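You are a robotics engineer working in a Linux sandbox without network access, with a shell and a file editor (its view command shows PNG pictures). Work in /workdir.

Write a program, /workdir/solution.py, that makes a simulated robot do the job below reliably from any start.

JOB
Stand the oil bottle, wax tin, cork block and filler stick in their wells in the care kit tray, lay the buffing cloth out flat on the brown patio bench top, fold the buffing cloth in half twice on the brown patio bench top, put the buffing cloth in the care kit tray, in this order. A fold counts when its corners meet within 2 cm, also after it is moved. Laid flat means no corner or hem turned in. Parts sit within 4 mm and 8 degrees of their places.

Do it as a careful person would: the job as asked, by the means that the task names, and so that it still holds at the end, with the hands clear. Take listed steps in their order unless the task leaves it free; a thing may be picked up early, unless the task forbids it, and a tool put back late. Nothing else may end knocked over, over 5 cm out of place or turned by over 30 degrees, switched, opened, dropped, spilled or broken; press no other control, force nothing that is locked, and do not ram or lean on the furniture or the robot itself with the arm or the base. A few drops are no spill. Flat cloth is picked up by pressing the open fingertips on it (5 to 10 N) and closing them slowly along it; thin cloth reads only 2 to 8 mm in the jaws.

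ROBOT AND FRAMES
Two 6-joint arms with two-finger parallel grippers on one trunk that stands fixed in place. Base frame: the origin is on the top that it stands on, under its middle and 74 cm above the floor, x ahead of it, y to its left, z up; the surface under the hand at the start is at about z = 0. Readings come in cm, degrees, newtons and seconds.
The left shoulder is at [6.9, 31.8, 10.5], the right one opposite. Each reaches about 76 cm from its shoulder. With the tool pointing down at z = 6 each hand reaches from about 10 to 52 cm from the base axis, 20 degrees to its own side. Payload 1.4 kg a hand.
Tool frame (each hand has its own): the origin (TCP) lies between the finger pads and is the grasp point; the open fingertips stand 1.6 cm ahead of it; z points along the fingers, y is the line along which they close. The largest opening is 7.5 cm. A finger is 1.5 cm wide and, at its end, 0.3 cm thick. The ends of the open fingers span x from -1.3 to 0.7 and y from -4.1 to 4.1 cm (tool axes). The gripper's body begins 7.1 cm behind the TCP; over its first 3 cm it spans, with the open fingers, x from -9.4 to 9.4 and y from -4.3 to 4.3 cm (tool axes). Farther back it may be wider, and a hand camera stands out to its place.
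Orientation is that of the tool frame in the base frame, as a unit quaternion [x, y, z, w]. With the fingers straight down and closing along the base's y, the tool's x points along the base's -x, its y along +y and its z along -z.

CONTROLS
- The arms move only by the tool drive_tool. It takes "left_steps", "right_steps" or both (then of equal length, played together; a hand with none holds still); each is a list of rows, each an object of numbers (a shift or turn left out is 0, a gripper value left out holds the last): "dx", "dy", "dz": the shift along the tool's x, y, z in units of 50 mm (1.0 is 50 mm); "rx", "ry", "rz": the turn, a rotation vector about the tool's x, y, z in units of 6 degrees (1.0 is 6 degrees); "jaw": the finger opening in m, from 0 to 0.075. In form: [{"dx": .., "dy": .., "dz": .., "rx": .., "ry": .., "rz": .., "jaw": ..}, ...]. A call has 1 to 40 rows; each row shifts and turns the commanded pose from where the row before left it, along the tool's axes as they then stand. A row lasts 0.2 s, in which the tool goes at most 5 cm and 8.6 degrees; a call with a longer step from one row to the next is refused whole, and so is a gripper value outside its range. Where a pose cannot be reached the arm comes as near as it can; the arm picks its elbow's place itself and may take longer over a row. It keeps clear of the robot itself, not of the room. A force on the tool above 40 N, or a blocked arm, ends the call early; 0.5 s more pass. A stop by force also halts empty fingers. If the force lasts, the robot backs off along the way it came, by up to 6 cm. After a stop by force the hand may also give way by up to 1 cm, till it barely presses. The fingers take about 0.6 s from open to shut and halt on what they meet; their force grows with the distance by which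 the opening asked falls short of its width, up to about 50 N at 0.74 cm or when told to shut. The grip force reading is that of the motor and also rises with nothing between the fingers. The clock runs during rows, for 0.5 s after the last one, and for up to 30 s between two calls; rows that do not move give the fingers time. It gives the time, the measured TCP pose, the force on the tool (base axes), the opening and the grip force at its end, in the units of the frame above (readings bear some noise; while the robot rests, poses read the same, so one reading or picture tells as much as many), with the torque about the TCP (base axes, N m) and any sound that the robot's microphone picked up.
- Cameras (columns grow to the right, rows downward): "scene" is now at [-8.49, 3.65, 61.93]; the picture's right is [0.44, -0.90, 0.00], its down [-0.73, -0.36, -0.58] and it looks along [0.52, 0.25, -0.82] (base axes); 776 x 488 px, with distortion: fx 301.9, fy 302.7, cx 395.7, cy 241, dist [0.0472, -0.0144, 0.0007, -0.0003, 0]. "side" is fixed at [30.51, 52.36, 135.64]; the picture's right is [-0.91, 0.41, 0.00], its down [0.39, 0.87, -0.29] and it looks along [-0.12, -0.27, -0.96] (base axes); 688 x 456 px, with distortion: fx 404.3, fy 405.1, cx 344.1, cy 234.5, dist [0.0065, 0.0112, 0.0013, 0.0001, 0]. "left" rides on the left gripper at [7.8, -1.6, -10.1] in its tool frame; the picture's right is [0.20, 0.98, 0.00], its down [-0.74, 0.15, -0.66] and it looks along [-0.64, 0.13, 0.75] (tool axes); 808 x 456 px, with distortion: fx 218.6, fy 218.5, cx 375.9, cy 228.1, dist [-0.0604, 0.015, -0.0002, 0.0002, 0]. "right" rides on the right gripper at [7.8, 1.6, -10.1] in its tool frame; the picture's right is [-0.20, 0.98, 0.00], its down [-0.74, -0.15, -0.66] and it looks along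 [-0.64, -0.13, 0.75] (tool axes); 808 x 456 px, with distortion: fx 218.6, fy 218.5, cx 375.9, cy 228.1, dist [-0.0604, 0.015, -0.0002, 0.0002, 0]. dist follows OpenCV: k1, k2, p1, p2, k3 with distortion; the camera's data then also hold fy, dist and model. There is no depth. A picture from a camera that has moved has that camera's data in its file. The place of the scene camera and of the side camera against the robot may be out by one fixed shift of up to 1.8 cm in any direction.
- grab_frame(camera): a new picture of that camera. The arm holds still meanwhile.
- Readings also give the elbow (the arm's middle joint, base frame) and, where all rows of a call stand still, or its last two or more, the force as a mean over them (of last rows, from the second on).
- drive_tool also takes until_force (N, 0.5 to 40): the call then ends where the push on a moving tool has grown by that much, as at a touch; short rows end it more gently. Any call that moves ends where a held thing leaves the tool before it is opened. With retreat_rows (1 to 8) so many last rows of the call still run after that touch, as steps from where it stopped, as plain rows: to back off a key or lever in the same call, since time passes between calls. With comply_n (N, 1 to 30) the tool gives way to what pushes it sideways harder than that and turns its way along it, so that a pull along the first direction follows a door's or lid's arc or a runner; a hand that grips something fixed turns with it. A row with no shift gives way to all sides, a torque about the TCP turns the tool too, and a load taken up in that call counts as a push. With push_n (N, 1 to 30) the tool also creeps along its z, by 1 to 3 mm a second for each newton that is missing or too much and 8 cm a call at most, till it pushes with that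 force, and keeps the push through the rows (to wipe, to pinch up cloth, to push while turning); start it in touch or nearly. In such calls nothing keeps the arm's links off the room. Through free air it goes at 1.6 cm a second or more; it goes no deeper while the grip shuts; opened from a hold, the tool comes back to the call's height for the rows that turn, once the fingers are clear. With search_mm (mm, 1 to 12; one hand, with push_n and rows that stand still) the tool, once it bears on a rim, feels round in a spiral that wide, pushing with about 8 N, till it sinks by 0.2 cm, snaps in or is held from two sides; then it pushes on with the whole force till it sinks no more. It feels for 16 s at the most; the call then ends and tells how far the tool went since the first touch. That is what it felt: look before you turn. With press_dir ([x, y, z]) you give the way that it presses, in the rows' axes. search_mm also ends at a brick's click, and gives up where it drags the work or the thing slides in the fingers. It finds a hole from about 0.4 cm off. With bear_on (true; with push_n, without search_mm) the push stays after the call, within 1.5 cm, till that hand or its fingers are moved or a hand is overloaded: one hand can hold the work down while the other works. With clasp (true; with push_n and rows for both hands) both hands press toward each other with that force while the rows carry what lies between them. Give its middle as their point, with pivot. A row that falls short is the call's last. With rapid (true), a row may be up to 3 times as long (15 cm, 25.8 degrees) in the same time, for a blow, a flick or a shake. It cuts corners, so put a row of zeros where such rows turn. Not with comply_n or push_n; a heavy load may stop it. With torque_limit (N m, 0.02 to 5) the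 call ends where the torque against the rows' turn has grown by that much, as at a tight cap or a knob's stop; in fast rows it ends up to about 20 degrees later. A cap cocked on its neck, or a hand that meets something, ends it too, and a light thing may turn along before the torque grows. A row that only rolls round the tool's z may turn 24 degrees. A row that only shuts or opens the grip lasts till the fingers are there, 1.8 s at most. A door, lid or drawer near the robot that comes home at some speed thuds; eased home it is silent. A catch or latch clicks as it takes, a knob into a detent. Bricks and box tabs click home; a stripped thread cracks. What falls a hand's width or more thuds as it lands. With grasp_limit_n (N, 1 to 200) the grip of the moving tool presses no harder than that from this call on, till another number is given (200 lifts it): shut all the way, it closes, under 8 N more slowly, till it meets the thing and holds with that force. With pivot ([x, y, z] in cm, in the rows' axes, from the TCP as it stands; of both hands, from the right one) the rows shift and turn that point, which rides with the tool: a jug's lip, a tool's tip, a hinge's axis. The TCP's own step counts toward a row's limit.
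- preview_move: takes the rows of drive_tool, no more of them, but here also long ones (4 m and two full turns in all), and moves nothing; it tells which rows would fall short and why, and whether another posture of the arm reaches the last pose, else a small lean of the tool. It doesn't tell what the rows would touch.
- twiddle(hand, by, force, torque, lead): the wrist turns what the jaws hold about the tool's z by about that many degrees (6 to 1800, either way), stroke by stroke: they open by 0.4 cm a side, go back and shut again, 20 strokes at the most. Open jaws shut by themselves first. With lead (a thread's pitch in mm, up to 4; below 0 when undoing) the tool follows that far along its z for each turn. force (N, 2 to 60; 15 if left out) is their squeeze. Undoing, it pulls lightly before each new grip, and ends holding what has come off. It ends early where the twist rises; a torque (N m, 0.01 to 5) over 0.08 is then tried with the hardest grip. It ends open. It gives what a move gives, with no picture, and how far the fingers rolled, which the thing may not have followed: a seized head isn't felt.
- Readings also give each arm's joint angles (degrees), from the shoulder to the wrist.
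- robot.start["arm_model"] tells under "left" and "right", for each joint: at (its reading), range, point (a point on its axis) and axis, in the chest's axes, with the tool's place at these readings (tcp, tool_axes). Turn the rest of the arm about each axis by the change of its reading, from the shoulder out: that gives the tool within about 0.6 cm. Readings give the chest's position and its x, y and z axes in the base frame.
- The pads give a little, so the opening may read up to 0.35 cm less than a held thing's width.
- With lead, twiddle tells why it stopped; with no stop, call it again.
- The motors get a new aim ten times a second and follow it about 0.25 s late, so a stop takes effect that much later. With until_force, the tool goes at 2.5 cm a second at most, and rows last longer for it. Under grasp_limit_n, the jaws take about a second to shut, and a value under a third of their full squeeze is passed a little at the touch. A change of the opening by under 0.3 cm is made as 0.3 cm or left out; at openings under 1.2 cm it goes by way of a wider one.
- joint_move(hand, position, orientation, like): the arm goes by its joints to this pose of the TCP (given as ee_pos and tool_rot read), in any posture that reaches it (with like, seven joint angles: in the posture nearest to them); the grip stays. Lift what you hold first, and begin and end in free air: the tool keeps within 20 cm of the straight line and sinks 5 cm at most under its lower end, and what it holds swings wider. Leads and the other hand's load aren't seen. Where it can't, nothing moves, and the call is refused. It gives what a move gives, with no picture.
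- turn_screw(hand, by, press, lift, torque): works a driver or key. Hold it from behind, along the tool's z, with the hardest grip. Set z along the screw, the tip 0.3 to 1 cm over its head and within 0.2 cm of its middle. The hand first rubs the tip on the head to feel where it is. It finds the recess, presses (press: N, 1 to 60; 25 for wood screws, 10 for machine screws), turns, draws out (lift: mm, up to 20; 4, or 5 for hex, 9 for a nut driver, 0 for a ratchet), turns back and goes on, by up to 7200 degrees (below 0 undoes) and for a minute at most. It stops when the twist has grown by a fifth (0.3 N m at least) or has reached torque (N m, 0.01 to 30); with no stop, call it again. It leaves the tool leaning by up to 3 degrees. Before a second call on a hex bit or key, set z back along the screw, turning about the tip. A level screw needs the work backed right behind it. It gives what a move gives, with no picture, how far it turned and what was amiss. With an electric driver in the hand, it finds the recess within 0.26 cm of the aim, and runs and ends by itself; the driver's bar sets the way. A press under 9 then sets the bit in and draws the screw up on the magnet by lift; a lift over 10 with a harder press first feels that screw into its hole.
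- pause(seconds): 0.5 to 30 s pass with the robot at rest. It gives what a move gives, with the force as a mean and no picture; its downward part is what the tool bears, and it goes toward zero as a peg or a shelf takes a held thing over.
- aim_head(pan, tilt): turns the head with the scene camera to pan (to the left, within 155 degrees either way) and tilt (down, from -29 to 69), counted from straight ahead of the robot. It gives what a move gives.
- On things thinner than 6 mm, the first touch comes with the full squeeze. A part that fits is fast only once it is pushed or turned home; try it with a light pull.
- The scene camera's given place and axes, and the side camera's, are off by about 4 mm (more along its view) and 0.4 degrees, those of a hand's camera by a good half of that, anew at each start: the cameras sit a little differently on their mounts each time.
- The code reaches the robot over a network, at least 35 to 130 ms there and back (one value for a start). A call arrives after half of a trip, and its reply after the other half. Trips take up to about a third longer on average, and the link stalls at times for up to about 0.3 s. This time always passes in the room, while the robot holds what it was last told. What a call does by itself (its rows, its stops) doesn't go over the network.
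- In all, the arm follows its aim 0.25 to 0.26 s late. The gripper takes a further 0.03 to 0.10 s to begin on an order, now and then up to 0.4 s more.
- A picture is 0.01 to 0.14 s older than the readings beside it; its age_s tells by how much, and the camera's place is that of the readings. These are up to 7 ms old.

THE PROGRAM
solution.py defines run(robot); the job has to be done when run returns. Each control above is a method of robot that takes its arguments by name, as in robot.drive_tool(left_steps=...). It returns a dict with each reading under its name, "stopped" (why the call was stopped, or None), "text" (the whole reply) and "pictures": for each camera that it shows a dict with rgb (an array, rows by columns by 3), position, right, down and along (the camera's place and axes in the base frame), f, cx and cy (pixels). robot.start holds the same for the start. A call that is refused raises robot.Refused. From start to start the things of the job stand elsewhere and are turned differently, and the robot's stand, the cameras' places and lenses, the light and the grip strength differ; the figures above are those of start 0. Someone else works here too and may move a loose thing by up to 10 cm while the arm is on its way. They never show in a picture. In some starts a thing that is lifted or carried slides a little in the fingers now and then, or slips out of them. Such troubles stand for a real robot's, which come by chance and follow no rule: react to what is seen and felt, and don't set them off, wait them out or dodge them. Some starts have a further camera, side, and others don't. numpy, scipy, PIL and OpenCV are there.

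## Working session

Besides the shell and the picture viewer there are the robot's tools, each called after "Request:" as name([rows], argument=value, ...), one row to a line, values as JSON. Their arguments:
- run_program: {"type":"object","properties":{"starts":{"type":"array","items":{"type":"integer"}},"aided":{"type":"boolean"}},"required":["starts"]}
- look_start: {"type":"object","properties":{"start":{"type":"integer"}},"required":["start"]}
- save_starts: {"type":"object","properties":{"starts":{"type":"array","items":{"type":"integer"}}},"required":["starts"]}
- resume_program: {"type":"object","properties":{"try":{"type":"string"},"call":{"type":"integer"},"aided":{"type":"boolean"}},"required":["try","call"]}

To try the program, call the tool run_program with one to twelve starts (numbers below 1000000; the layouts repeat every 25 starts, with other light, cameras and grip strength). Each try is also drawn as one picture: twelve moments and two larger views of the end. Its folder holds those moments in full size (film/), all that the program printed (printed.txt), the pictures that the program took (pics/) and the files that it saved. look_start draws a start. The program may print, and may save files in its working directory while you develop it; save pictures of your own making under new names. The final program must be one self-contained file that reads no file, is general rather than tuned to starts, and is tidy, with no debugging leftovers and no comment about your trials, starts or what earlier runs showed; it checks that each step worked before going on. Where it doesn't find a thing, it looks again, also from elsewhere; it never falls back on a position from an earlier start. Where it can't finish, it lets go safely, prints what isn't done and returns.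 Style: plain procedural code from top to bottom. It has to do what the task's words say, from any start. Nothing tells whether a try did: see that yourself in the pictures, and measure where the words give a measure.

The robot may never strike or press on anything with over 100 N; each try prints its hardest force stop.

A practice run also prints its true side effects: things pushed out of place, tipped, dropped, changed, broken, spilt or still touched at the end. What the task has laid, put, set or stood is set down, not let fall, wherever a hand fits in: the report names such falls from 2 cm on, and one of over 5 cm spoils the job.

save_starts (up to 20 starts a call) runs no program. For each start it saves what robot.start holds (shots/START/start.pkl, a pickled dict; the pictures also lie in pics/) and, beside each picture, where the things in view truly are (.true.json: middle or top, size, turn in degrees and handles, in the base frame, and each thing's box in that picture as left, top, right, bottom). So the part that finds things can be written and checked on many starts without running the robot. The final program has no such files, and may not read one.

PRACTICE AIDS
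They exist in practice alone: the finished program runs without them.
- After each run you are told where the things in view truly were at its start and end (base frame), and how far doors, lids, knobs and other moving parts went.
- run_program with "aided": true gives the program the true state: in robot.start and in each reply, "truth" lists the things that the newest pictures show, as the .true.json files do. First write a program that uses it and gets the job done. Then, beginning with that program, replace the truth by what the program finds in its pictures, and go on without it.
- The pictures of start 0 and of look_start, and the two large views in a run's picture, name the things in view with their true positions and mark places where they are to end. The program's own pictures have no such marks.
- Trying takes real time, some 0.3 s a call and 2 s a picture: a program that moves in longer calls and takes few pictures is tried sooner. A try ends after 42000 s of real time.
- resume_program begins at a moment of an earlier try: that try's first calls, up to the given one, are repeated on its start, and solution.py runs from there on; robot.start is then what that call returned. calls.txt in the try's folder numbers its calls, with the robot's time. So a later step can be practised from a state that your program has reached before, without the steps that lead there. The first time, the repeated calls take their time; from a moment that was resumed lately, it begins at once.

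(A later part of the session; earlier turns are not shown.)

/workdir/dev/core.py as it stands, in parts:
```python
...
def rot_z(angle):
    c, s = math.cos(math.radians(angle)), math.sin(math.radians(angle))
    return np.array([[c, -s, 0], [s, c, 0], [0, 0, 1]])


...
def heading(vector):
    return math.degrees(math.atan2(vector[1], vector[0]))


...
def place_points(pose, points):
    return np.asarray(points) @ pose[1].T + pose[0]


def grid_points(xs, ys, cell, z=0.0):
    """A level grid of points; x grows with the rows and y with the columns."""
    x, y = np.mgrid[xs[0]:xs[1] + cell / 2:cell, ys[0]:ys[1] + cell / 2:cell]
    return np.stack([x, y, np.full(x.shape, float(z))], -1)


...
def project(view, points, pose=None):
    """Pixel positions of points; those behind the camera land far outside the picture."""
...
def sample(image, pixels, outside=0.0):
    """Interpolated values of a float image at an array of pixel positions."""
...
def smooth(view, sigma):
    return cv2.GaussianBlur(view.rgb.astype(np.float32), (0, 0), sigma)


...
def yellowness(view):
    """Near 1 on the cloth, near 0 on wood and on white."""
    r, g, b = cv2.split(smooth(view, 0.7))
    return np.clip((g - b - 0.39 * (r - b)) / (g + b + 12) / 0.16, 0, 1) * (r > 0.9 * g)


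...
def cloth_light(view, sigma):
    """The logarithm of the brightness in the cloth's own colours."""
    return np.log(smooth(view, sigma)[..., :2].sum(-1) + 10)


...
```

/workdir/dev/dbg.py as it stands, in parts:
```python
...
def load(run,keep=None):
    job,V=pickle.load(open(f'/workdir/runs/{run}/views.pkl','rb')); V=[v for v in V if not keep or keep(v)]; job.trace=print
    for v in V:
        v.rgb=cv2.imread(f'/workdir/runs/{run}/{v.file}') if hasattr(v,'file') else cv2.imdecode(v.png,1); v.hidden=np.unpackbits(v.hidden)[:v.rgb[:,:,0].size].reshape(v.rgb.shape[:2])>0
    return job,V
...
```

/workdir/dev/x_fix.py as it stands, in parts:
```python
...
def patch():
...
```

```bash
cd /workdir/dev; cat > ds3.py <<'E'
import dbg,core,pickle,un
from core import *
D=pickle.load(open('ds_b.pkl','rb')); R=[]
for d in D:
    view=d.view; patch=grid_points((-7,3.5),(-7,7),0.1); pixels=project(view,place_points((d.corner,rot_z(heading(d.out))),patch))
    yellow=sample(yellowness(view),pixels)>.78; P=ndimage.label(yellow)[0]; m=ndimage.binary_fill_holes(P==np.bincount(P.ravel(),yellow.ravel()).argmax())
    inner=ndimage.binary_erosion(m,iterations=4); tip=patch[m,0].max(); r,g,b=cv2.split(smooth(view,1.)); pale=sample((b+5)/(g+5),pixels); pale=pale-np.median(pale[inner])
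    light=sample(cloth_light(view,1.),pixels); o=[]
    for reach in(3,4):
        s=inner&(patch[...,0]>tip-reach); o+=[np.sort(pale[s])[-n] for n in(10,30)]
    s=inner&(patch[...,0]>tip-4); o.append(light[s].std())
    print(d.name,'bay' if d.bay else '   ','%.1f'%d.max,'dz %.1f'%np.ptp(d.C[:,2]),*['%.2f'%x for x in o],'*'*int(o[1]>.07))
E
python3 ds3.py | sort -k1,1 -s -r | awk '{print}' | sort -t z -k2 -r | head -75
```

```text
228     2.7 dz 2.1 0.22 0.15 0.23 0.20 0.12 *
199 bay 2.3 dz 2.1 0.21 0.18 0.21 0.18 0.07 *
199     2.0 dz 1.8 0.21 0.18 0.21 0.18 0.06 *
214     2.6 dz 1.8 0.03 0.02 0.14 0.12 0.08 
236 bay 2.0 dz 1.7 0.08 0.06 0.09 0.07 0.07 
238 bay 4.0 dz 1.5 0.12 0.10 0.12 0.10 0.12 *
214 bay 1.9 dz 1.5 0.05 0.02 0.14 0.10 0.06 
213     1.9 dz 1.5 0.04 0.04 0.04 0.04 0.04 
210     3.0 dz 1.4 0.03 0.02 0.06 0.04 0.11 
205     1.4 dz 1.3 0.04 0.01 0.06 0.04 0.15 
210     7.8 dz 1.2 0.02 0.01 0.07 0.03 0.08 
225 bay 1.9 dz 1.1 0.17 0.13 0.17 0.14 0.04 *
201 bay 1.1 dz 1.1 0.09 0.04 0.14 0.11 0.06 
239 bay 1.6 dz 1.1 0.08 0.05 0.08 0.05 0.12 
206     2.6 dz 1.1 0.06 0.05 0.08 0.07 0.04 
217 bay 25.0 dz 1.1 0.06 0.04 0.06 0.05 0.12 
205 bay 1.5 dz 1.1 0.05 0.03 0.11 0.08 0.14 
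210 bay 2.8 dz 1.1 0.03 0.02 0.14 0.12 0.23 
215 bay 1.4 dz 1.0 0.12 0.08 0.24 0.18 0.17 *
218 bay 1.3 dz 1.0 0.07 0.06 0.11 0.10 0.07 
240 bay 1.2 dz 1.0 0.07 0.04 0.08 0.07 0.09 
218     1.4 dz 1.0 0.06 0.06 0.08 0.08 0.04 
226 bay 1.0 dz 1.0 0.06 0.05 0.06 0.05 0.05 
206 bay 2.9 dz 1.0 0.05 0.04 0.05 0.04 0.06 
204 bay 1.0 dz 1.0 0.04 0.02 0.04 0.03 0.04 
230 bay 1.5 dz 1.0 0.02 0.01 0.03 0.02 0.09 
202 bay 1.1 dz 1.0 0.01 -0.00 0.04 0.02 0.06 
202     1.3 dz 1.0 -0.00 -0.01 0.09 0.06 0.07 
198 bay 1.0 dz 0.9 0.08 0.05 0.08 0.05 0.04 
217     24.7 dz 0.9 0.07 0.05 0.11 0.10 0.12 
207 bay 1.2 dz 0.9 0.06 0.04 0.13 0.11 0.10 
213 bay 1.8 dz 0.9 0.05 0.03 0.06 0.05 0.05 
198     1.0 dz 0.9 0.05 0.03 0.05 0.03 0.05 
197 bay 1.1 dz 0.9 0.02 0.00 0.08 0.06 0.06 
207     1.2 dz 0.8 0.06 0.03 0.09 0.06 0.04 
241 bay 1.0 dz 0.8 0.03 0.02 0.03 0.02 0.06 
223 bay 1.5 dz 0.8 0.02 0.01 0.07 0.06 0.04 
215     1.4 dz 0.8 0.02 0.01 0.04 0.03 0.08 
190     1.3 dz 0.8 0.02 -0.01 0.11 0.06 0.06 
190 bay 0.9 dz 0.8 0.01 0.01 0.06 0.04 0.06 
197     1.3 dz 0.8 0.00 -0.01 0.06 0.04 0.04 
204     0.9 dz 0.8 -0.00 -0.01 0.01 0.00 0.03 
201     0.7 dz 0.7 0.09 0.03 0.14 0.11 0.04 
200     1.2 dz 0.7 0.05 0.03 0.05 0.04 0.14 
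200 bay 1.2 dz 0.7 0.05 0.01 0.09 0.08 0.25 
242 bay 1.4 dz 0.7 0.03 0.01 0.03 0.03 0.12 
212 bay 1.7 dz 0.7 0.01 0.01 0.03 0.01 0.04 
209 bay 0.8 dz 0.7 0.01 0.00 0.02 0.02 0.04 
227 bay 0.7 dz 0.7 0.01 -0.00 0.03 0.01 0.03 
231 bay 0.9 dz 0.6 0.12 0.09 0.12 0.09 0.11 *
220 bay 0.9 dz 0.6 0.06 0.04 0.07 0.06 0.03 
229 bay 1.0 dz 0.6 0.04 0.01 0.12 0.09 0.07 
220     0.8 dz 0.6 0.03 0.02 0.03 0.03 0.05 
205     2.3 dz 0.6 0.03 0.00 0.04 0.03 0.07 
190     1.1 dz 0.6 0.03 -0.00 0.11 0.09 0.05 
215     1.9 dz 0.6 0.02 0.01 0.02 0.01 0.07 
208     1.7 dz 0.6 0.01 0.01 0.01 0.01 0.08 
216     0.7 dz 0.6 0.01 0.00 0.03 0.03 0.06 
212     1.3 dz 0.6 0.01 0.00 0.03 0.02 0.04 
243 bay 0.8 dz 0.6 0.00 -0.00 0.04 0.02 0.06 
224 bay 1.1 dz 0.5 0.10 0.08 0.10 0.08 0.07 *
209     0.7 dz 0.5 0.03 0.01 0.03 0.02 0.07 
216 bay 0.8 dz 0.5 0.03 0.00 0.07 0.04 0.09 
244 bay 0.6 dz 0.5 -0.01 -0.01 0.04 0.03 0.07 
232 bay 1.2 dz 0.4 0.01 0.01 0.02 0.02 0.04 
190 bay 0.9 dz 0.4 0.01 -0.01 0.09 0.07 0.04 
245 bay 0.8 dz 0.4 -0.02 -0.04 0.03 0.02 0.11 
222 bay 1.8 dz 0.3 0.02 0.01 0.03 0.02 0.08 
208 bay 1.5 dz 0.3 0.01 0.01 0.05 0.03 0.11 
237 bay 1.3 dz 0.3 0.01 0.00 0.05 0.04 0.05 
203     1.4 dz 0.3 0.01 0.00 0.03 0.02 0.07 
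```

```bash
cd /workdir; ls; cmp solution.py dev/final_219.py && echo same; cat dev/src/80_stow.py
```

```text
dev
pics
runs
shots
solution.py
start0
same
# --------------------------------------------------------------------------- stowing the cloth


def see_bay(job):
    """The folded cloth's shape and the pose of the tray's bay."""
    park(job)
    view = look_towards(job, job.tray[0] - (0, 10, 0))
    shape = cloth_shape(job, view, 0.8)
    follow_tray(job, view)
    job.hook("stow", shape)
    return shape or see_cloth(job), compose(job.tray, (at_height(BAY_CENTRE, 0), np.eye(3)))


def rolled_under(shape):
    """Whether a side or a corner of the folded cloth's square is missing."""
    quad = four_sides(shape)
    return quad.sides.min() < FOLDED_SIDE - 2 or quad.gaps.max() > 2.3


def hem_stagger(job, shape, angle, side, reach):
    """How far lower layers stand out from upper ones at a corner opposite the last fold, which faces a heading:
    away from that fold, and sideways. The right hand's camera looks for their shaded edges, up to a reach from the rim."""
    out, along, _ = rot_z(angle).T
    corners, outward = np.c_[four_sides(shape).corners, np.zeros(4)], (-out, side * along)
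    corner = corners[np.argmax(corners @ sum(outward))] + (ground_level(job, at_height(shape.middle, 0)) + 0.4) * UP
    axes = attitude(angle - 12 - 25 * side)
    tip = at_height(corner + 2.5 * sum(outward) - axes @ job.mount["right"][0], 2.2 + 3.3 * corner[2])
    travel(job, {"right": nearest_pose(job, "right", tip, axes, job.q["right"])}, {"right": 7.5})
    note(job, job.robot.pause(seconds=0.5))
    view, staggers = look(job, "right"), []
    light, yellow = cloth_light(view, 0.6), cloth_hue(view)
    depths, runs = np.arange(-3.5, reach + 0.5, 0.05)[:, None], np.arange(2.5, 7, 0.15)
    for facing, sideways in (outward, outward[::-1]):
        inward = depths + np.linspace(-0.3, 0.3, 21)[:, None, None] * (runs - runs[0])
        pixels = project(view, corner - inward[..., None] * facing - runs[:, None] * sideways)
        bright, on_cloth = sample(light, pixels), ndimage.minimum_filter1d(sample(yellow, pixels), 9, axis=1) > 0.5
        steps = np.percentile((np.roll(bright, -3, 1) - bright) * on_cloth, 30, axis=2).max(0)[:-10]
        outermost = np.argmax(on_cloth[10, :, :6].mean(1) > 0.5) - 4
        edges = np.flatnonzero((steps > 0.04) & (steps == ndimage.maximum_filter1d(steps, 9)))
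        staggers.append(0.05 * (edges - outermost).max(initial=0))
    job.trace("  stagger", side, np.round(staggers, 1))
    job.hook("stag")
    return staggers


def take_fold(job, fold, angle):
    """Take a fold that faces a heading by its faces: the right hand holds the cloth down while the left slips a finger under it.

    The finger goes in with a sawing motion; pushed in straight, it would roll the fold up.
    """
    def finger_at(depth, z, side=0):
        return side_pose(job, "left", axes, fold - depth * out + side * along + z * UP)

    out, along, _ = rot_z(angle).T
    fold, corner = (at_height(fold, 0) + shift * along for shift in (FOLD_GRIP, FOLDED_SIDE / 2))
    axes = rot(62 * along) @ attitude(angle - 90)
    pin = {"right": nearest_pose(job, "right", fold - 6.5 * out - 0.7 * along + 0.4 * UP, attitude(angle, 25))}
    if clearance(job, "left", [finger_at(-3, 0), finger_at(-3, 0, -4)], SIDE_OPENING).min() < 0.5:
        raise Trouble("there is no room for the hand beside the fold")
    travel(job, {"left": finger_at(-3, 3.5), "right": above(pin["right"], 3)}, {"left": SIDE_OPENING, "right": 7.5})
    note(job, job.robot.pause(seconds=0.5))
    fold = fold + (find_corner(job, "left", corner, (out, along)) - fold) @ out * out
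    press(job, pin, {"right": 4.0})
    come_to(job, {"left": finger_at(-3, 1, -4)})
    glide(job, {"left": [finger_at(-2.4, -0.5, -4)]}, 0.5)
    glide(job, {"left": [finger_at(depth, -0.5, side)
                         for depth, side in ((-1.8, -4), (-0.5, 1), (1, -4), (2.2, 1), (2.7, -3), (2.7, 0.3))]}, 0.8)
    job.hook("sunder")
    ease_off(job, pin, 4.0)
    clamp(job, "left", axes, fold - 2.7 * out + 0.2 * UP, 0.8 * UP)
    job.hook("sshut")
    park(job, ["right"])
    if not holds_cloth(job, "left"):
        raise Trouble("the fingers don't get hold of the folded cloth")


def draw_in(job, bay):
    """Draw the cloth that the left hand holds by its fold over the tray's wall, and slip the fingers off it."""
    # Near its own foot the hand leans away from that.
    lean = np.clip(4 * (28 - bay[0][0]), 0, 20)
    (x, y, _), wall, lane = place_points(invert(bay), tip_of(tool(job, "left"))), -TRAY_HALF[1], 0.7 - FOLD_GRIP + lean / 50
    for tilt, step, route in ((45, 2, [(x, y + 3, 3), (lane, wall - 3, 9.5), (lane, wall + 2, 10)]),
                              (35, 0.9, [(lane, wall + 6, 9), (lane, wall + 11, 6.5), (lane, 4.5, 3), (lane, 6, 1.8)])):
        carry(job, {"left": place_points(bay, route)}, {"left": bay[1] @ rot_z(0.57 * lean) @ rot_x(-tilt) @ rot_y(lean) @ DOWN}, step)
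    set_jaws(job, {"left": [2.2]})
    carry(job, {"left": place_points(bay, [(lane, 8, 4.5), (lane, 8, 9)])}, step=1)
    job.hook("sin")


def stow(job):
    """Turn the folded cloth's last fold towards the tray, and draw it by that fold into the bay; its corners have to stay together."""
    angle, sideways = 180.0, 0.0
    for _ in range(9):
        shape, bay = see_bay(job)
        local = place_points(invert(bay), np.c_[shape.points, np.zeros(len(shape.points))])
        stowed = inside(BAY_HALF, (0, 0), local, 0).mean()
        fold, hems, angle = facing_side(shape, angle)
        job.trace("  in bay", stowed, local.min(0), local.max(0), "length", round(norm(fold - hems), 1))
        turn, ready = wrap(heading(bay[1][:, 1]) - angle), np.array([max(bay[0][0], 26.5), min(bay[0][1] - 30, -15.5)])
        if stowed and (stowed < 0.985 or rolled_under(shape)):
            break
        if not stowed and (not -14 < turn < 8 or np.any(np.abs(fold - ready) > (3.5, 3))):
            slide(job, (fold + hems) / 2, ready - FOLDED_SIDE / 2 * bay[1][:2, 1], 1.12 * turn, {"right": np.zeros(2)}, 7.5, 11.0)
            # The cloth follows the fingers' turn only in part.
            angle += 0.7 * turn
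            continue
        checks = [(1, 3.0)] if stowed else [(-1, 5.5), (1, 5.5)]
        back, sideways = np.max([hem_stagger(job, shape, angle, *check) for check in checks] + [(0, sideways)], axis=0)
        if math.hypot(back, sideways) > FOLD_SLACK or norm(fold - hems) > FOLDED_SIDE + 1.4:
            raise Trouble("the folded cloth's corners don't meet")
        if stowed:
            return
        try:
            job.berth = CLOSE_BERTH
            take_fold(job, fold, angle)
            draw_in(job, bay)
        except Trouble as trouble:
            job.trace("TROUBLE", trouble)
            put_cloth_down(job)
        finally:
            job.berth = BERTH
    raise Trouble("the cloth doesn't come to lie in the bay")
```

```bash
cd /workdir/dev; cat x_all.py; echo ------; cat dbg.py; echo ------; cat ds2.py; echo -----; cat ds3.py
```

```text
import sys; sys.path.insert(0,'/workdir/dev')
from dbg import *
@guarded
def run(robot,box):
    B=core.begin
    def begin(r): job=B(r); box.append(job); hooks(job); return job
    core.begin=begin; core.print=log
    S=core.stand_in_well
    def stand(job,part): S(job,part); log('DONE',part.name,job.reading['time'],robot.calls)
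    core.stand_in_well=stand
    core.run(robot); log('END',box[0].reading['time'],robot.calls)
------
"""dev helpers: truth, logging"""
import os,sys,pickle,time,core
from core import *
np.set_printoptions(precision=2,suppress=True,linewidth=200)
def start_no(): return int(os.getcwd().split('start')[-1])
LOGF=None
def log(*a,**k):
    global LOGF
    if LOGF is None: LOGF=open('log.txt','w')
    print(*a,file=LOGF,flush=True,**k)
class Spy:
    """wraps robot: remembers truth, keeps pictures"""
    def __init__(s,robot): s.r=robot; s.start=robot.start; s.Refused=robot.Refused; s.truth={t['name']:t for t in robot.start.get('truth') or []}; s.n=0; s.pics=[]; s.calls=0; s.t0=time.time(); s.cmd={h:read_pose(robot.start,h) for h in HANDS}; s.moves=[]
    def __getattr__(s,name):
        f=getattr(s.r,name)
        def g(**kw):
            r=f(**kw); s.calls+=1
            if name=='drive_tool':
                for h in HANDS:
                    if h+'_steps' not in kw: continue
                    Q=[]
                    for w in kw[h+'_steps']:
                        s.cmd[h]=compose(s.cmd[h],(5*np.array([w.get(k,0) for k in('dx','dy','dz')]),rot(6*np.array([w.get(k,0) for k in('rx','ry','rz')])))); Q.append(inverse(h,s.cmd[h]))
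                    if r['stopped']: s.cmd[h]=read_pose(r,h)
                    s.moves.append((h,Q,inverse(h,read_pose(r,h)),r['stopped'],s.calls))
            if name=='grab_frame':
                s.n+=1; s.truth.update({t['name']:t for t in r.get('truth') or []}); s.seen=[t['name'] for t in r.get('truth') or []]
            elif r.get('stopped'): log('STOPPED',name,r['stopped'][:170],*([] if 'held thing' in r['stopped'] else ['\n   WHERE',s.calls,[f.name for f in __import__('traceback').extract_stack()[-7:-3]],*[(h,np.round(r[h+'_ee_pos'],1).tolist(),np.round(r[h+'_joint angles']).tolist(),r[h+'_force'],[np.round([w.get(k,0) for k in('dx','dy','dz','rx','ry','rz')],1).tolist() for w in kw.get(h+'_steps',[])[:3]]) for h in HANDS],'PREV',s.prev]))
            elif name=='drive_tool' and 'out of reach' in r['text']: log('SHORT',[l for l in r['text'].splitlines() if 'out of reach' in l],[np.round(r[h+'_ee_pos']).tolist() for h in HANDS],[np.round(r[h+'_joint angles']).tolist() for h in HANDS])
            s.prev=[(np.round(r[h+'_ee_pos'],1).tolist(),r[h+'_force']) for h in HANDS if h+'_force' in r]
            return r
        return g
_look=core.look
def look(job,camera,tag=''):
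    v=_look(job,camera); v.cam=camera; v.tag=tag; v.truth=dict(job.robot.truth); v.reading={k:x for k,x in job.reading.items() if k not in('pictures','text','truth','arm_model')}; v.arms={h:job.q[h].copy() for h in HANDS}
    w=SimpleNamespace(**vars(v)); os.makedirs('v',exist_ok=True); w.file=f'v/{len(job.robot.pics):03d}.png'; cv2.imwrite(w.file,v.rgb,[cv2.IMWRITE_PNG_COMPRESSION,1]); w.rgb=None; w.hidden=np.packbits(v.hidden); w.call=job.robot.calls
    job.robot.pics.append(w); return v
core.look=look
def dump(job):
    job.trace=job.hook=None
    pickle.dump((SimpleNamespace(**{k:v for k,v in vars(job).items() if k!='robot'}),job.robot.pics),open('views.pkl','wb'))
def load(run,keep=None):
    job,V=pickle.load(open(f'/workdir/runs/{run}/views.pkl','rb')); V=[v for v in V if not keep or keep(v)]; job.trace=print
    for v in V:
        v.rgb=cv2.imread(f'/workdir/runs/{run}/{v.file}') if hasattr(v,'file') else cv2.imdecode(v.png,1); v.hidden=np.unpackbits(v.hidden)[:v.rgb[:,:,0].size].reshape(v.rgb.shape[:2])>0
    return job,V
def keep(job,name): pickle.dump(SimpleNamespace(**{k:v for k,v in vars(job).items() if k not in('robot','reading','trace','hook')}),open(f'job_{name}.pkl','wb')); log('KEEP',name,'calls',job.robot.calls,'t',job.reading['time'])
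def restore(robot,run,name):
    job=pickle.load(open(f'/workdir/runs/{run}/job_{name}.pkl','rb')); job.robot=robot; job.trace=log; job.failed_spots=[]; job.hook=lambda name:cloth(job,'h '+name); note(job,robot.start); job.load=getattr(job,'load',dict.fromkeys(HANDS,np.zeros((0,3)))); return job
def miss(job,hand,pose):
    p,R=tool(job,hand); return p-pose[0],rotvec(R@pose[1].T)
def cloth(job,tag,cam='scene'):
    look(job,cam,tag); return truth_log(job,tag)
def truth_log(job,tag):
    t=job.robot.truth['buffing cloth']; C=np.array(t['own_corners'])
    log('CLOTH',tag,'' if 'buffing cloth' in job.robot.seen else 'STALE',C.tolist(),t['lies_open'],'t',job.reading['time'],'calls',job.robot.calls)
    return C
def tag(job,name): job.robot.pics[-1].tag=name
def spread(C): return round(max(norm(a[:2]-b[:2]) for a in C for b in C),1)
def wrap_fn(name,after=None,before=None):
    f=getattr(core,name)
    def g(*a,**k):
        if before: before(*a,**k)
        r=f(*a,**k)
        if after: after(r,*a,**k)
        return r
    setattr(core,name,g); globals()[name]=g
def _take(job,shape,spots,**k):
    [v for v in job.robot.pics if v.cam=='scene'][-1].spots=spots
wrap_fn('take',before=_take)
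def _pinched(r,job,spots,*a,**k):
    for h,p in spots.items(): log('  pinch',h,tip_of(p)[:2].round(1),'yaw',round(heading(p[1][:,1])-90),'tilt',round(math.degrees(math.acos(-p[1][2,2]))),'off',(tip_of(tool(job,h))-tip_of(p)).round(1),'w',width(job,h))
wrap_fn('pinch',_pinched)
def _pressed(r,job,spots,force,*a,**k):
    log('  press',force,*[((tip_of(tool(job,h))-tip_of(p)).round(1),job.reading[h+'_force']) for h,p in spots.items()])
wrap_fn('press',_pressed)
def true_parts(job,seated=True):
    for part in PARTS:
        job.places[part.name]=compose(job.tray,(at_height(part.seat,.6),np.eye(3)))

def parts_from_truth(job):
    for part in PARTS:
        for n,t in job.robot.truth.items():
            if n.endswith(part.name): job.places[part.name]=(at_height(t['centre'],t['foot_top_z'][0]),rot_z(t['yaw']+90))
def state(job,name):
    shape=see_cloth(job); t=job.robot.truth['buffing cloth']['lies_open']; tag(job,f'{name} {t} {shape.cover:.2f}'); C=truth_log(job,name)
    if shape.cover>.7 or name[0]!='s':
        q=four_sides(shape); log('  quad',q.corners.round(1).tolist(),'sides',q.sides.round(1),'gaps',q.gaps.round(1)); shape.quad=q
    if name[0]!='s':
        D=np.linalg.norm(C[:,None]-C,axis=-1); log('  pairs',np.sort(D[np.triu_indices(4,1)]).round(1))
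    return shape,t
def guarded(f):
    def run(robot):
        import traceback
        box=[]
        try: f(Spy(robot),box)
        except Exception as e: log('FAILED',traceback.format_exc()[-900:])
        finally:
            if box: dump(box[0])
    return run
def end_job(robot,run):
    job=pickle.load(open(f'/workdir/runs/{run}/views.pkl','rb'))[0]; job.robot=robot; job.trace=log; note(job,robot.start); return job
def corners(job): return np.array(job.robot.truth['buffing cloth']['own_corners'])
def closeup(job,hand,point,tag,yaw=None,z=7):
    yaw=bearing(hand,point) if yaw is None else yaw
    p=at_height(np.array(point[:2])-3*direction(yaw),z)
    travel(job,{hand:nearest_pose(job,hand,p,attitude(yaw,10),job.q[hand])},{hand:7.5}); note(job,job.robot.pause(seconds=.5)); look(job,hand,tag); return truth_log(job,tag)
def dist(job,tag,cam='scene'):
    C=cloth(job,tag,cam); log('  d01 d12 d23 d30 d02 d13',[float(round(norm(C[i]-C[j]),1)) for i,j in ((0,1),(1,2),(2,3),(3,0),(0,2),(1,3))]); return C
def take_at(job,pts,yaws=None):
    spots={h:pinch_pose(job,h,np.array(p[:2]),(yaws or {}).get(h,0)) for h,p in pts.items()}
    travel(job,{h:above(p,4) for h,p in spots.items()},dict.fromkeys(spots,4)); pinch(job,spots); return spots
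def rapid(job,hands,offsets):
    rows={}
    for h in hands:
        base=job.command[h]; poses=[base]+[(base[0]+np.array(o[:3],float),rot(np.array(o[3:6] if len(o)>3 else (0,0,0),float))@base[1]) for o in offsets]
        rows[h]=[row_between(a,b) for a,b in zip(poses,poses[1:])]; job.command[h]=poses[-1]
    drive(job,rows,rapid=True)
def jshake(job,hands,dqs):
    rows={}
    for h in hands:
        q=inverse(h,job.command[h]); poses=[job.command[h]]+[forward(h,q+np.array(d,float)) for d in dqs]
        rows[h]=[row_between(a,b) for a,b in zip(poses,poses[1:])]; job.command[h]=poses[-1]
    t=job.reading['time']; drive(job,rows,rapid=True); log('  shake took',round(job.reading['time']-t,1),len(dqs),[l for l in job.reading['text'].split('\n') if 'reach' in l or 'stop' in l])
def variant():
    import fcntl
    with open('/workdir/dev/queue.txt','r+') as f:
        fcntl.flock(f,fcntl.LOCK_EX); L=f.read().splitlines(); f.seek(0); f.truncate(); f.write('\n'.join(L[1:]))
    log('VARIANT',L[0]); return SimpleNamespace(**eval('dict(%s)'%L[0]))
def flat108(robot,box):
    job=restore(robot,'042_start108','parts'); box.append(job)
    travel(job,{h:above(rest_pose(job,h),1) for h in HANDS})
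    return job,state(job,'s5')[0]
def pairs(job,tag,cam='scene',P=((0,1),(3,2))):
    look(job,cam,tag); C=corners(job); log('PAIRS',tag,*[(C[j]-C[i]).round(1) for i,j in P],'z',C[:,2],'tips',*[tip_of(tool(job,h)).round(1) for h in HANDS],'w',[width(job,h) for h in HANDS],'' if 'buffing cloth' in job.robot.seen else 'STALE'); return C
def move_tips(job,routes,axes,step=2.5): carry(job,routes,axes,step)
def half108(robot,box,run='052_start108'):
    job=end_job(robot,run); box.append(job); job.hook=lambda n:None
    job.command={h:read_pose(robot.start,h) for h in HANDS}
    for k in range(2): travel(job,{h:above(rest_pose(job,h),1-k) for h in HANDS})
    return job,state(job,'f1')[0]
LIMIT=[1900]
def save(job): pickle.dump(SimpleNamespace(**{k:v for k,v in vars(job).items() if k not in('robot','reading','trace','hook')}),open(f'job_{job.robot.calls}.pkl','wb'))
def hooks(job):
    job.trace=log; count=itertools.count()
    def hook(name,shape=None):
        if name in('open','in','deep','shut','lshut','arc','swept','end'):
            if name=='open': tag(job,name); C=corners(job); o=np.argsort(-C[:,0]); job.order=[*sorted(o[:2],key=lambda k:C[k,2]),*sorted(o[2:],key=lambda k:-C[k,2])]
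            else:
                if name in('lshut','arc','swept'): look(job,'left',name)
                look(job,'right',name)
            C=corners(job)[job.order]; t=tip_of(tool(job,'right')); save(job); log('  call',job.robot.calls)
            return log('#',name.ljust(6),'B',C[0],'rel',*(C[1:]-C[0]).round(1),'MAX %.1f'%max(norm(a-b) for a in C for b in C),'| held-tip',*(C[2:]-t).round(1),'z %.1f'%t[2],'w',[width(job,h) for h in HANDS],'' if 'buffing cloth' in job.robot.seen else 'STALE')
        if name=='tip': return tag(job,name)
        if name=='stag': tag(job,'stag'); C=corners(job); C=C[np.argsort(C[:,2])]; return log('  true',*(C[1:]-C[0]).round(1),'dy %.1f dx %.1f MAX %.1f'%(np.ptp(C[:,1]),np.ptp(C[:,0]),max(norm(a-b) for a in C for b in C)))
        if name in('sshut','sin','sunder'): look(job,'left',name)
        if shape is None: look(job,'scene')
        t=job.robot.truth['buffing cloth']; C=np.array(t['own_corners']); D=np.sort(np.linalg.norm(C[:,None]-C,axis=-1)[np.triu_indices(4,1)]).round(1); k=next(count)
        s=f"@{k} {name} call {job.robot.calls} t {job.reading['time']:.0f} open {t['lies_open']}"+('' if 'buffing cloth' in job.robot.seen else ' STALE')
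        if shape is not None:
            s+=f' cover {shape.cover:.2f}'
            if name!='flat' or shape.cover>.8: q=four_sides(shape); s+=f' sides {q.sides.round(1)} gaps {q.gaps.round(1)}'+(f' shear {q.shear:.1f}' if shape.cover>.8 else '')
            pickle.dump(SimpleNamespace(**{k:v for k,v in vars(job).items() if k not in('robot','reading','trace','hook')}),open(f'job_{job.robot.calls}.pkl','wb'))
        if name!='flat': s+=f' pairs {D} w {[width(job,h) for h in HANDS]}'
        if name=='flat' and job.reading['time']>LIMIT[0]: log(s); raise KeyError('time')
        log(s); log('   C',C.tolist()); [v for v in job.robot.pics if v.cam=='scene'][-1].tag=f"{name}{k} {t['lies_open']}"
    job.hook=hook
def resume(robot,box,run,call):
    job=pickle.load(open(f'/workdir/runs/{run}/job_{call}.pkl','rb')); job.robot=robot; job.aim=getattr(job,'aim',dict.fromkeys(HANDS,np.zeros(3))); job.on_cloth=True; job.berth=1.2; job.next_hem=getattr(job,'next_hem',-90); job.edge=getattr(job,'edge',job.tray[0][0]+29.5); note(job,robot.start); box.append(job); hooks(job); return job
------
import dbg,core,pickle,un
from core import *
D=pickle.load(open('ds.pkl','rb')); J=[d.job for d in D if d.job][0]
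TR={6:(27.5,12),8:(27.5,12),12:(27.5,12),11:(32.5,12),3:(32.5,22),18:(32.5,22),20:(32.5,22)}
def fan(view,corner,out,a,r=5):
    patch=grid_points((-r,3.5),(-r,r),0.1); pixels=project(view,place_points((corner,rot_z(heading(out))),patch))
    yellow=ndimage.binary_opening(sample(cloth_hue(view)*(yellowness(view)>.75),pixels)>.5); P=ndimage.label(yellow)[0]; m=P==np.bincount(P.ravel(),yellow.ravel()).argmax(); pts=patch[m,:2]
    tips=[pts[np.argsort(pts@direction(s))[-3:]].mean(0) for s in(-a,a)]
    return norm(tips[0]-tips[1]),m,tips,sample(view.rgb.astype('f'),pixels)
I=[];L=[]
for d in D:
    job=d.job or SimpleNamespace(**{**vars(J),'tray':(at_height(TR.get(int(d.name)%25,(32.4,17)),0),np.eye(3))})
    sh=cloth_shape(job,d.scene,.8); q=four_sides(sh); fold,hems,angle=facing_side(sh,90); out,along,_=rot_z(angle).T; C=np.c_[q.corners,np.zeros(4)]; k=np.argmax(C@(along-out)); corner=C[k]+(.4+.6*d.bay)*UP
    if not d.job:
        m=cv2.morphologyEx((yellowness(d.view)>.8).astype('u1'),cv2.MORPH_OPEN,np.ones((3,3))); n,l,s,c=cv2.connectedComponentsWithStats(m); P=on_plane(d.view,np.argwhere(l==1+s[1:,4].argmax())[:,::-1].astype(float),corner[2]); t=P[np.argmax(P@(along-out))]
        d.view.pose=(d.view.pose[0]+at_height(sh.outline[np.argmax(sh.outline@(along-out)[:2])]-t[:2],0),d.view.pose[1])
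    d.corner,d.out=corner,unit(along-out)
    F=[fan(d.view,corner,along-out,a) for a in(15,22,30)]; near=sh.outline[np.linalg.norm(sh.outline-C[k,:2],axis=1)<6]; st=[near[np.argmax(near@direction(heading(along-out)+s))] for s in(-25,25)]
    print(d.name,'bay' if d.bay else '   ','%.1f'%d.max,'gap %.1f'%q.gaps[k],'fan',*['%.1f'%f[0] for f in F],'scene fan %.1f'%norm(st[0]-st[1]),q.sides.round(1))
    f,m,tips,im=F[1]; im=np.ascontiguousarray(im[...,::-1]).astype('u1'); im[m&~ndimage.binary_erosion(m)]=(255,0,0); im=cv2.resize(im,None,fx=1.5,fy=1.5)
    for t in tips: cv2.circle(im,(int((t[1]+5)*15),int((t[0]+5)*15)),3,(0,0,255))
    I.append(im); L.append(f'{d.name} {d.max:.1f} f{f:.1f}')
un.mont(I,L,10); pickle.dump(D,open('ds_b.pkl','wb'))
from un import *
S=pickle.load(open('ser219.pkl','rb')); I=[];L=[]
for run,ns in (('219_start236',(781,1159,1413)),('219_start238',(452,891)),('219_start240',(526,)),('219_start241',(617,)),('219_start237',(615,))):
    V=views(run); s=S[run]
    for n in ns:
        k=[e[0] for e in s].index(n); j=k
        while s[j-1][2]<.35: j-=1
        for e in (s[j],s[k]):
            x,y=e[3]; I.append(top(e[1],(x-13,x+13),(y-13,y+13),.13,.5)); L.append(f'{run[9:]} {e[0]}')
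        for v in [v for v in V if v[1]=='right' and n<v[0]<n+8][:2]:
            im=cv2.imread(v[2]); b,g,r=cv2.split(im.astype('f')); m=((g-b-.39*(r-b))/(g+b+12)/.16>.6)&(r>.9*g); ys,xs=np.nonzero(m); cx=int(np.clip(np.median(xs),190,618))
            I.append(cv2.resize(im[:380,cx-190:cx+190],(200,200),interpolation=cv2.INTER_AREA)); L.append(str(v[0]))
mont(I,L,8,'m2.png')
-----
import dbg,core,pickle,un
from core import *
D=pickle.load(open('ds_b.pkl','rb')); R=[]
for d in D:
    view=d.view; patch=grid_points((-7,3.5),(-7,7),0.1); pixels=project(view,place_points((d.corner,rot_z(heading(d.out))),patch))
    yellow=sample(yellowness(view),pixels)>.78; P=ndimage.label(yellow)[0]; m=ndimage.binary_fill_holes(P==np.bincount(P.ravel(),yellow.ravel()).argmax())
    inner=ndimage.binary_erosion(m,iterations=4); tip=patch[m,0].max(); r,g,b=cv2.split(smooth(view,1.)); pale=sample((b+5)/(g+5),pixels); pale=pale-np.median(pale[inner])
    light=sample(cloth_light(view,1.),pixels); o=[]
    for reach in(3,4):
        s=inner&(patch[...,0]>tip-reach); o+=[np.sort(pale[s])[-n] for n in(10,30)]
    s=inner&(patch[...,0]>tip-4); o.append(light[s].std())
    print(d.name,'bay' if d.bay else '   ','%.1f'%d.max,'dz %.1f'%np.ptp(d.C[:,2]),*['%.2f'%x for x in o],'*'*int(o[1]>.07))
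```

Request:
save_starts(starts=[0])

```text
shots/0: start.pkl, pics/000_scene.true.json, pics/000_right.true.json, pics/000_left.true.json, pics/000_side.true.json
```

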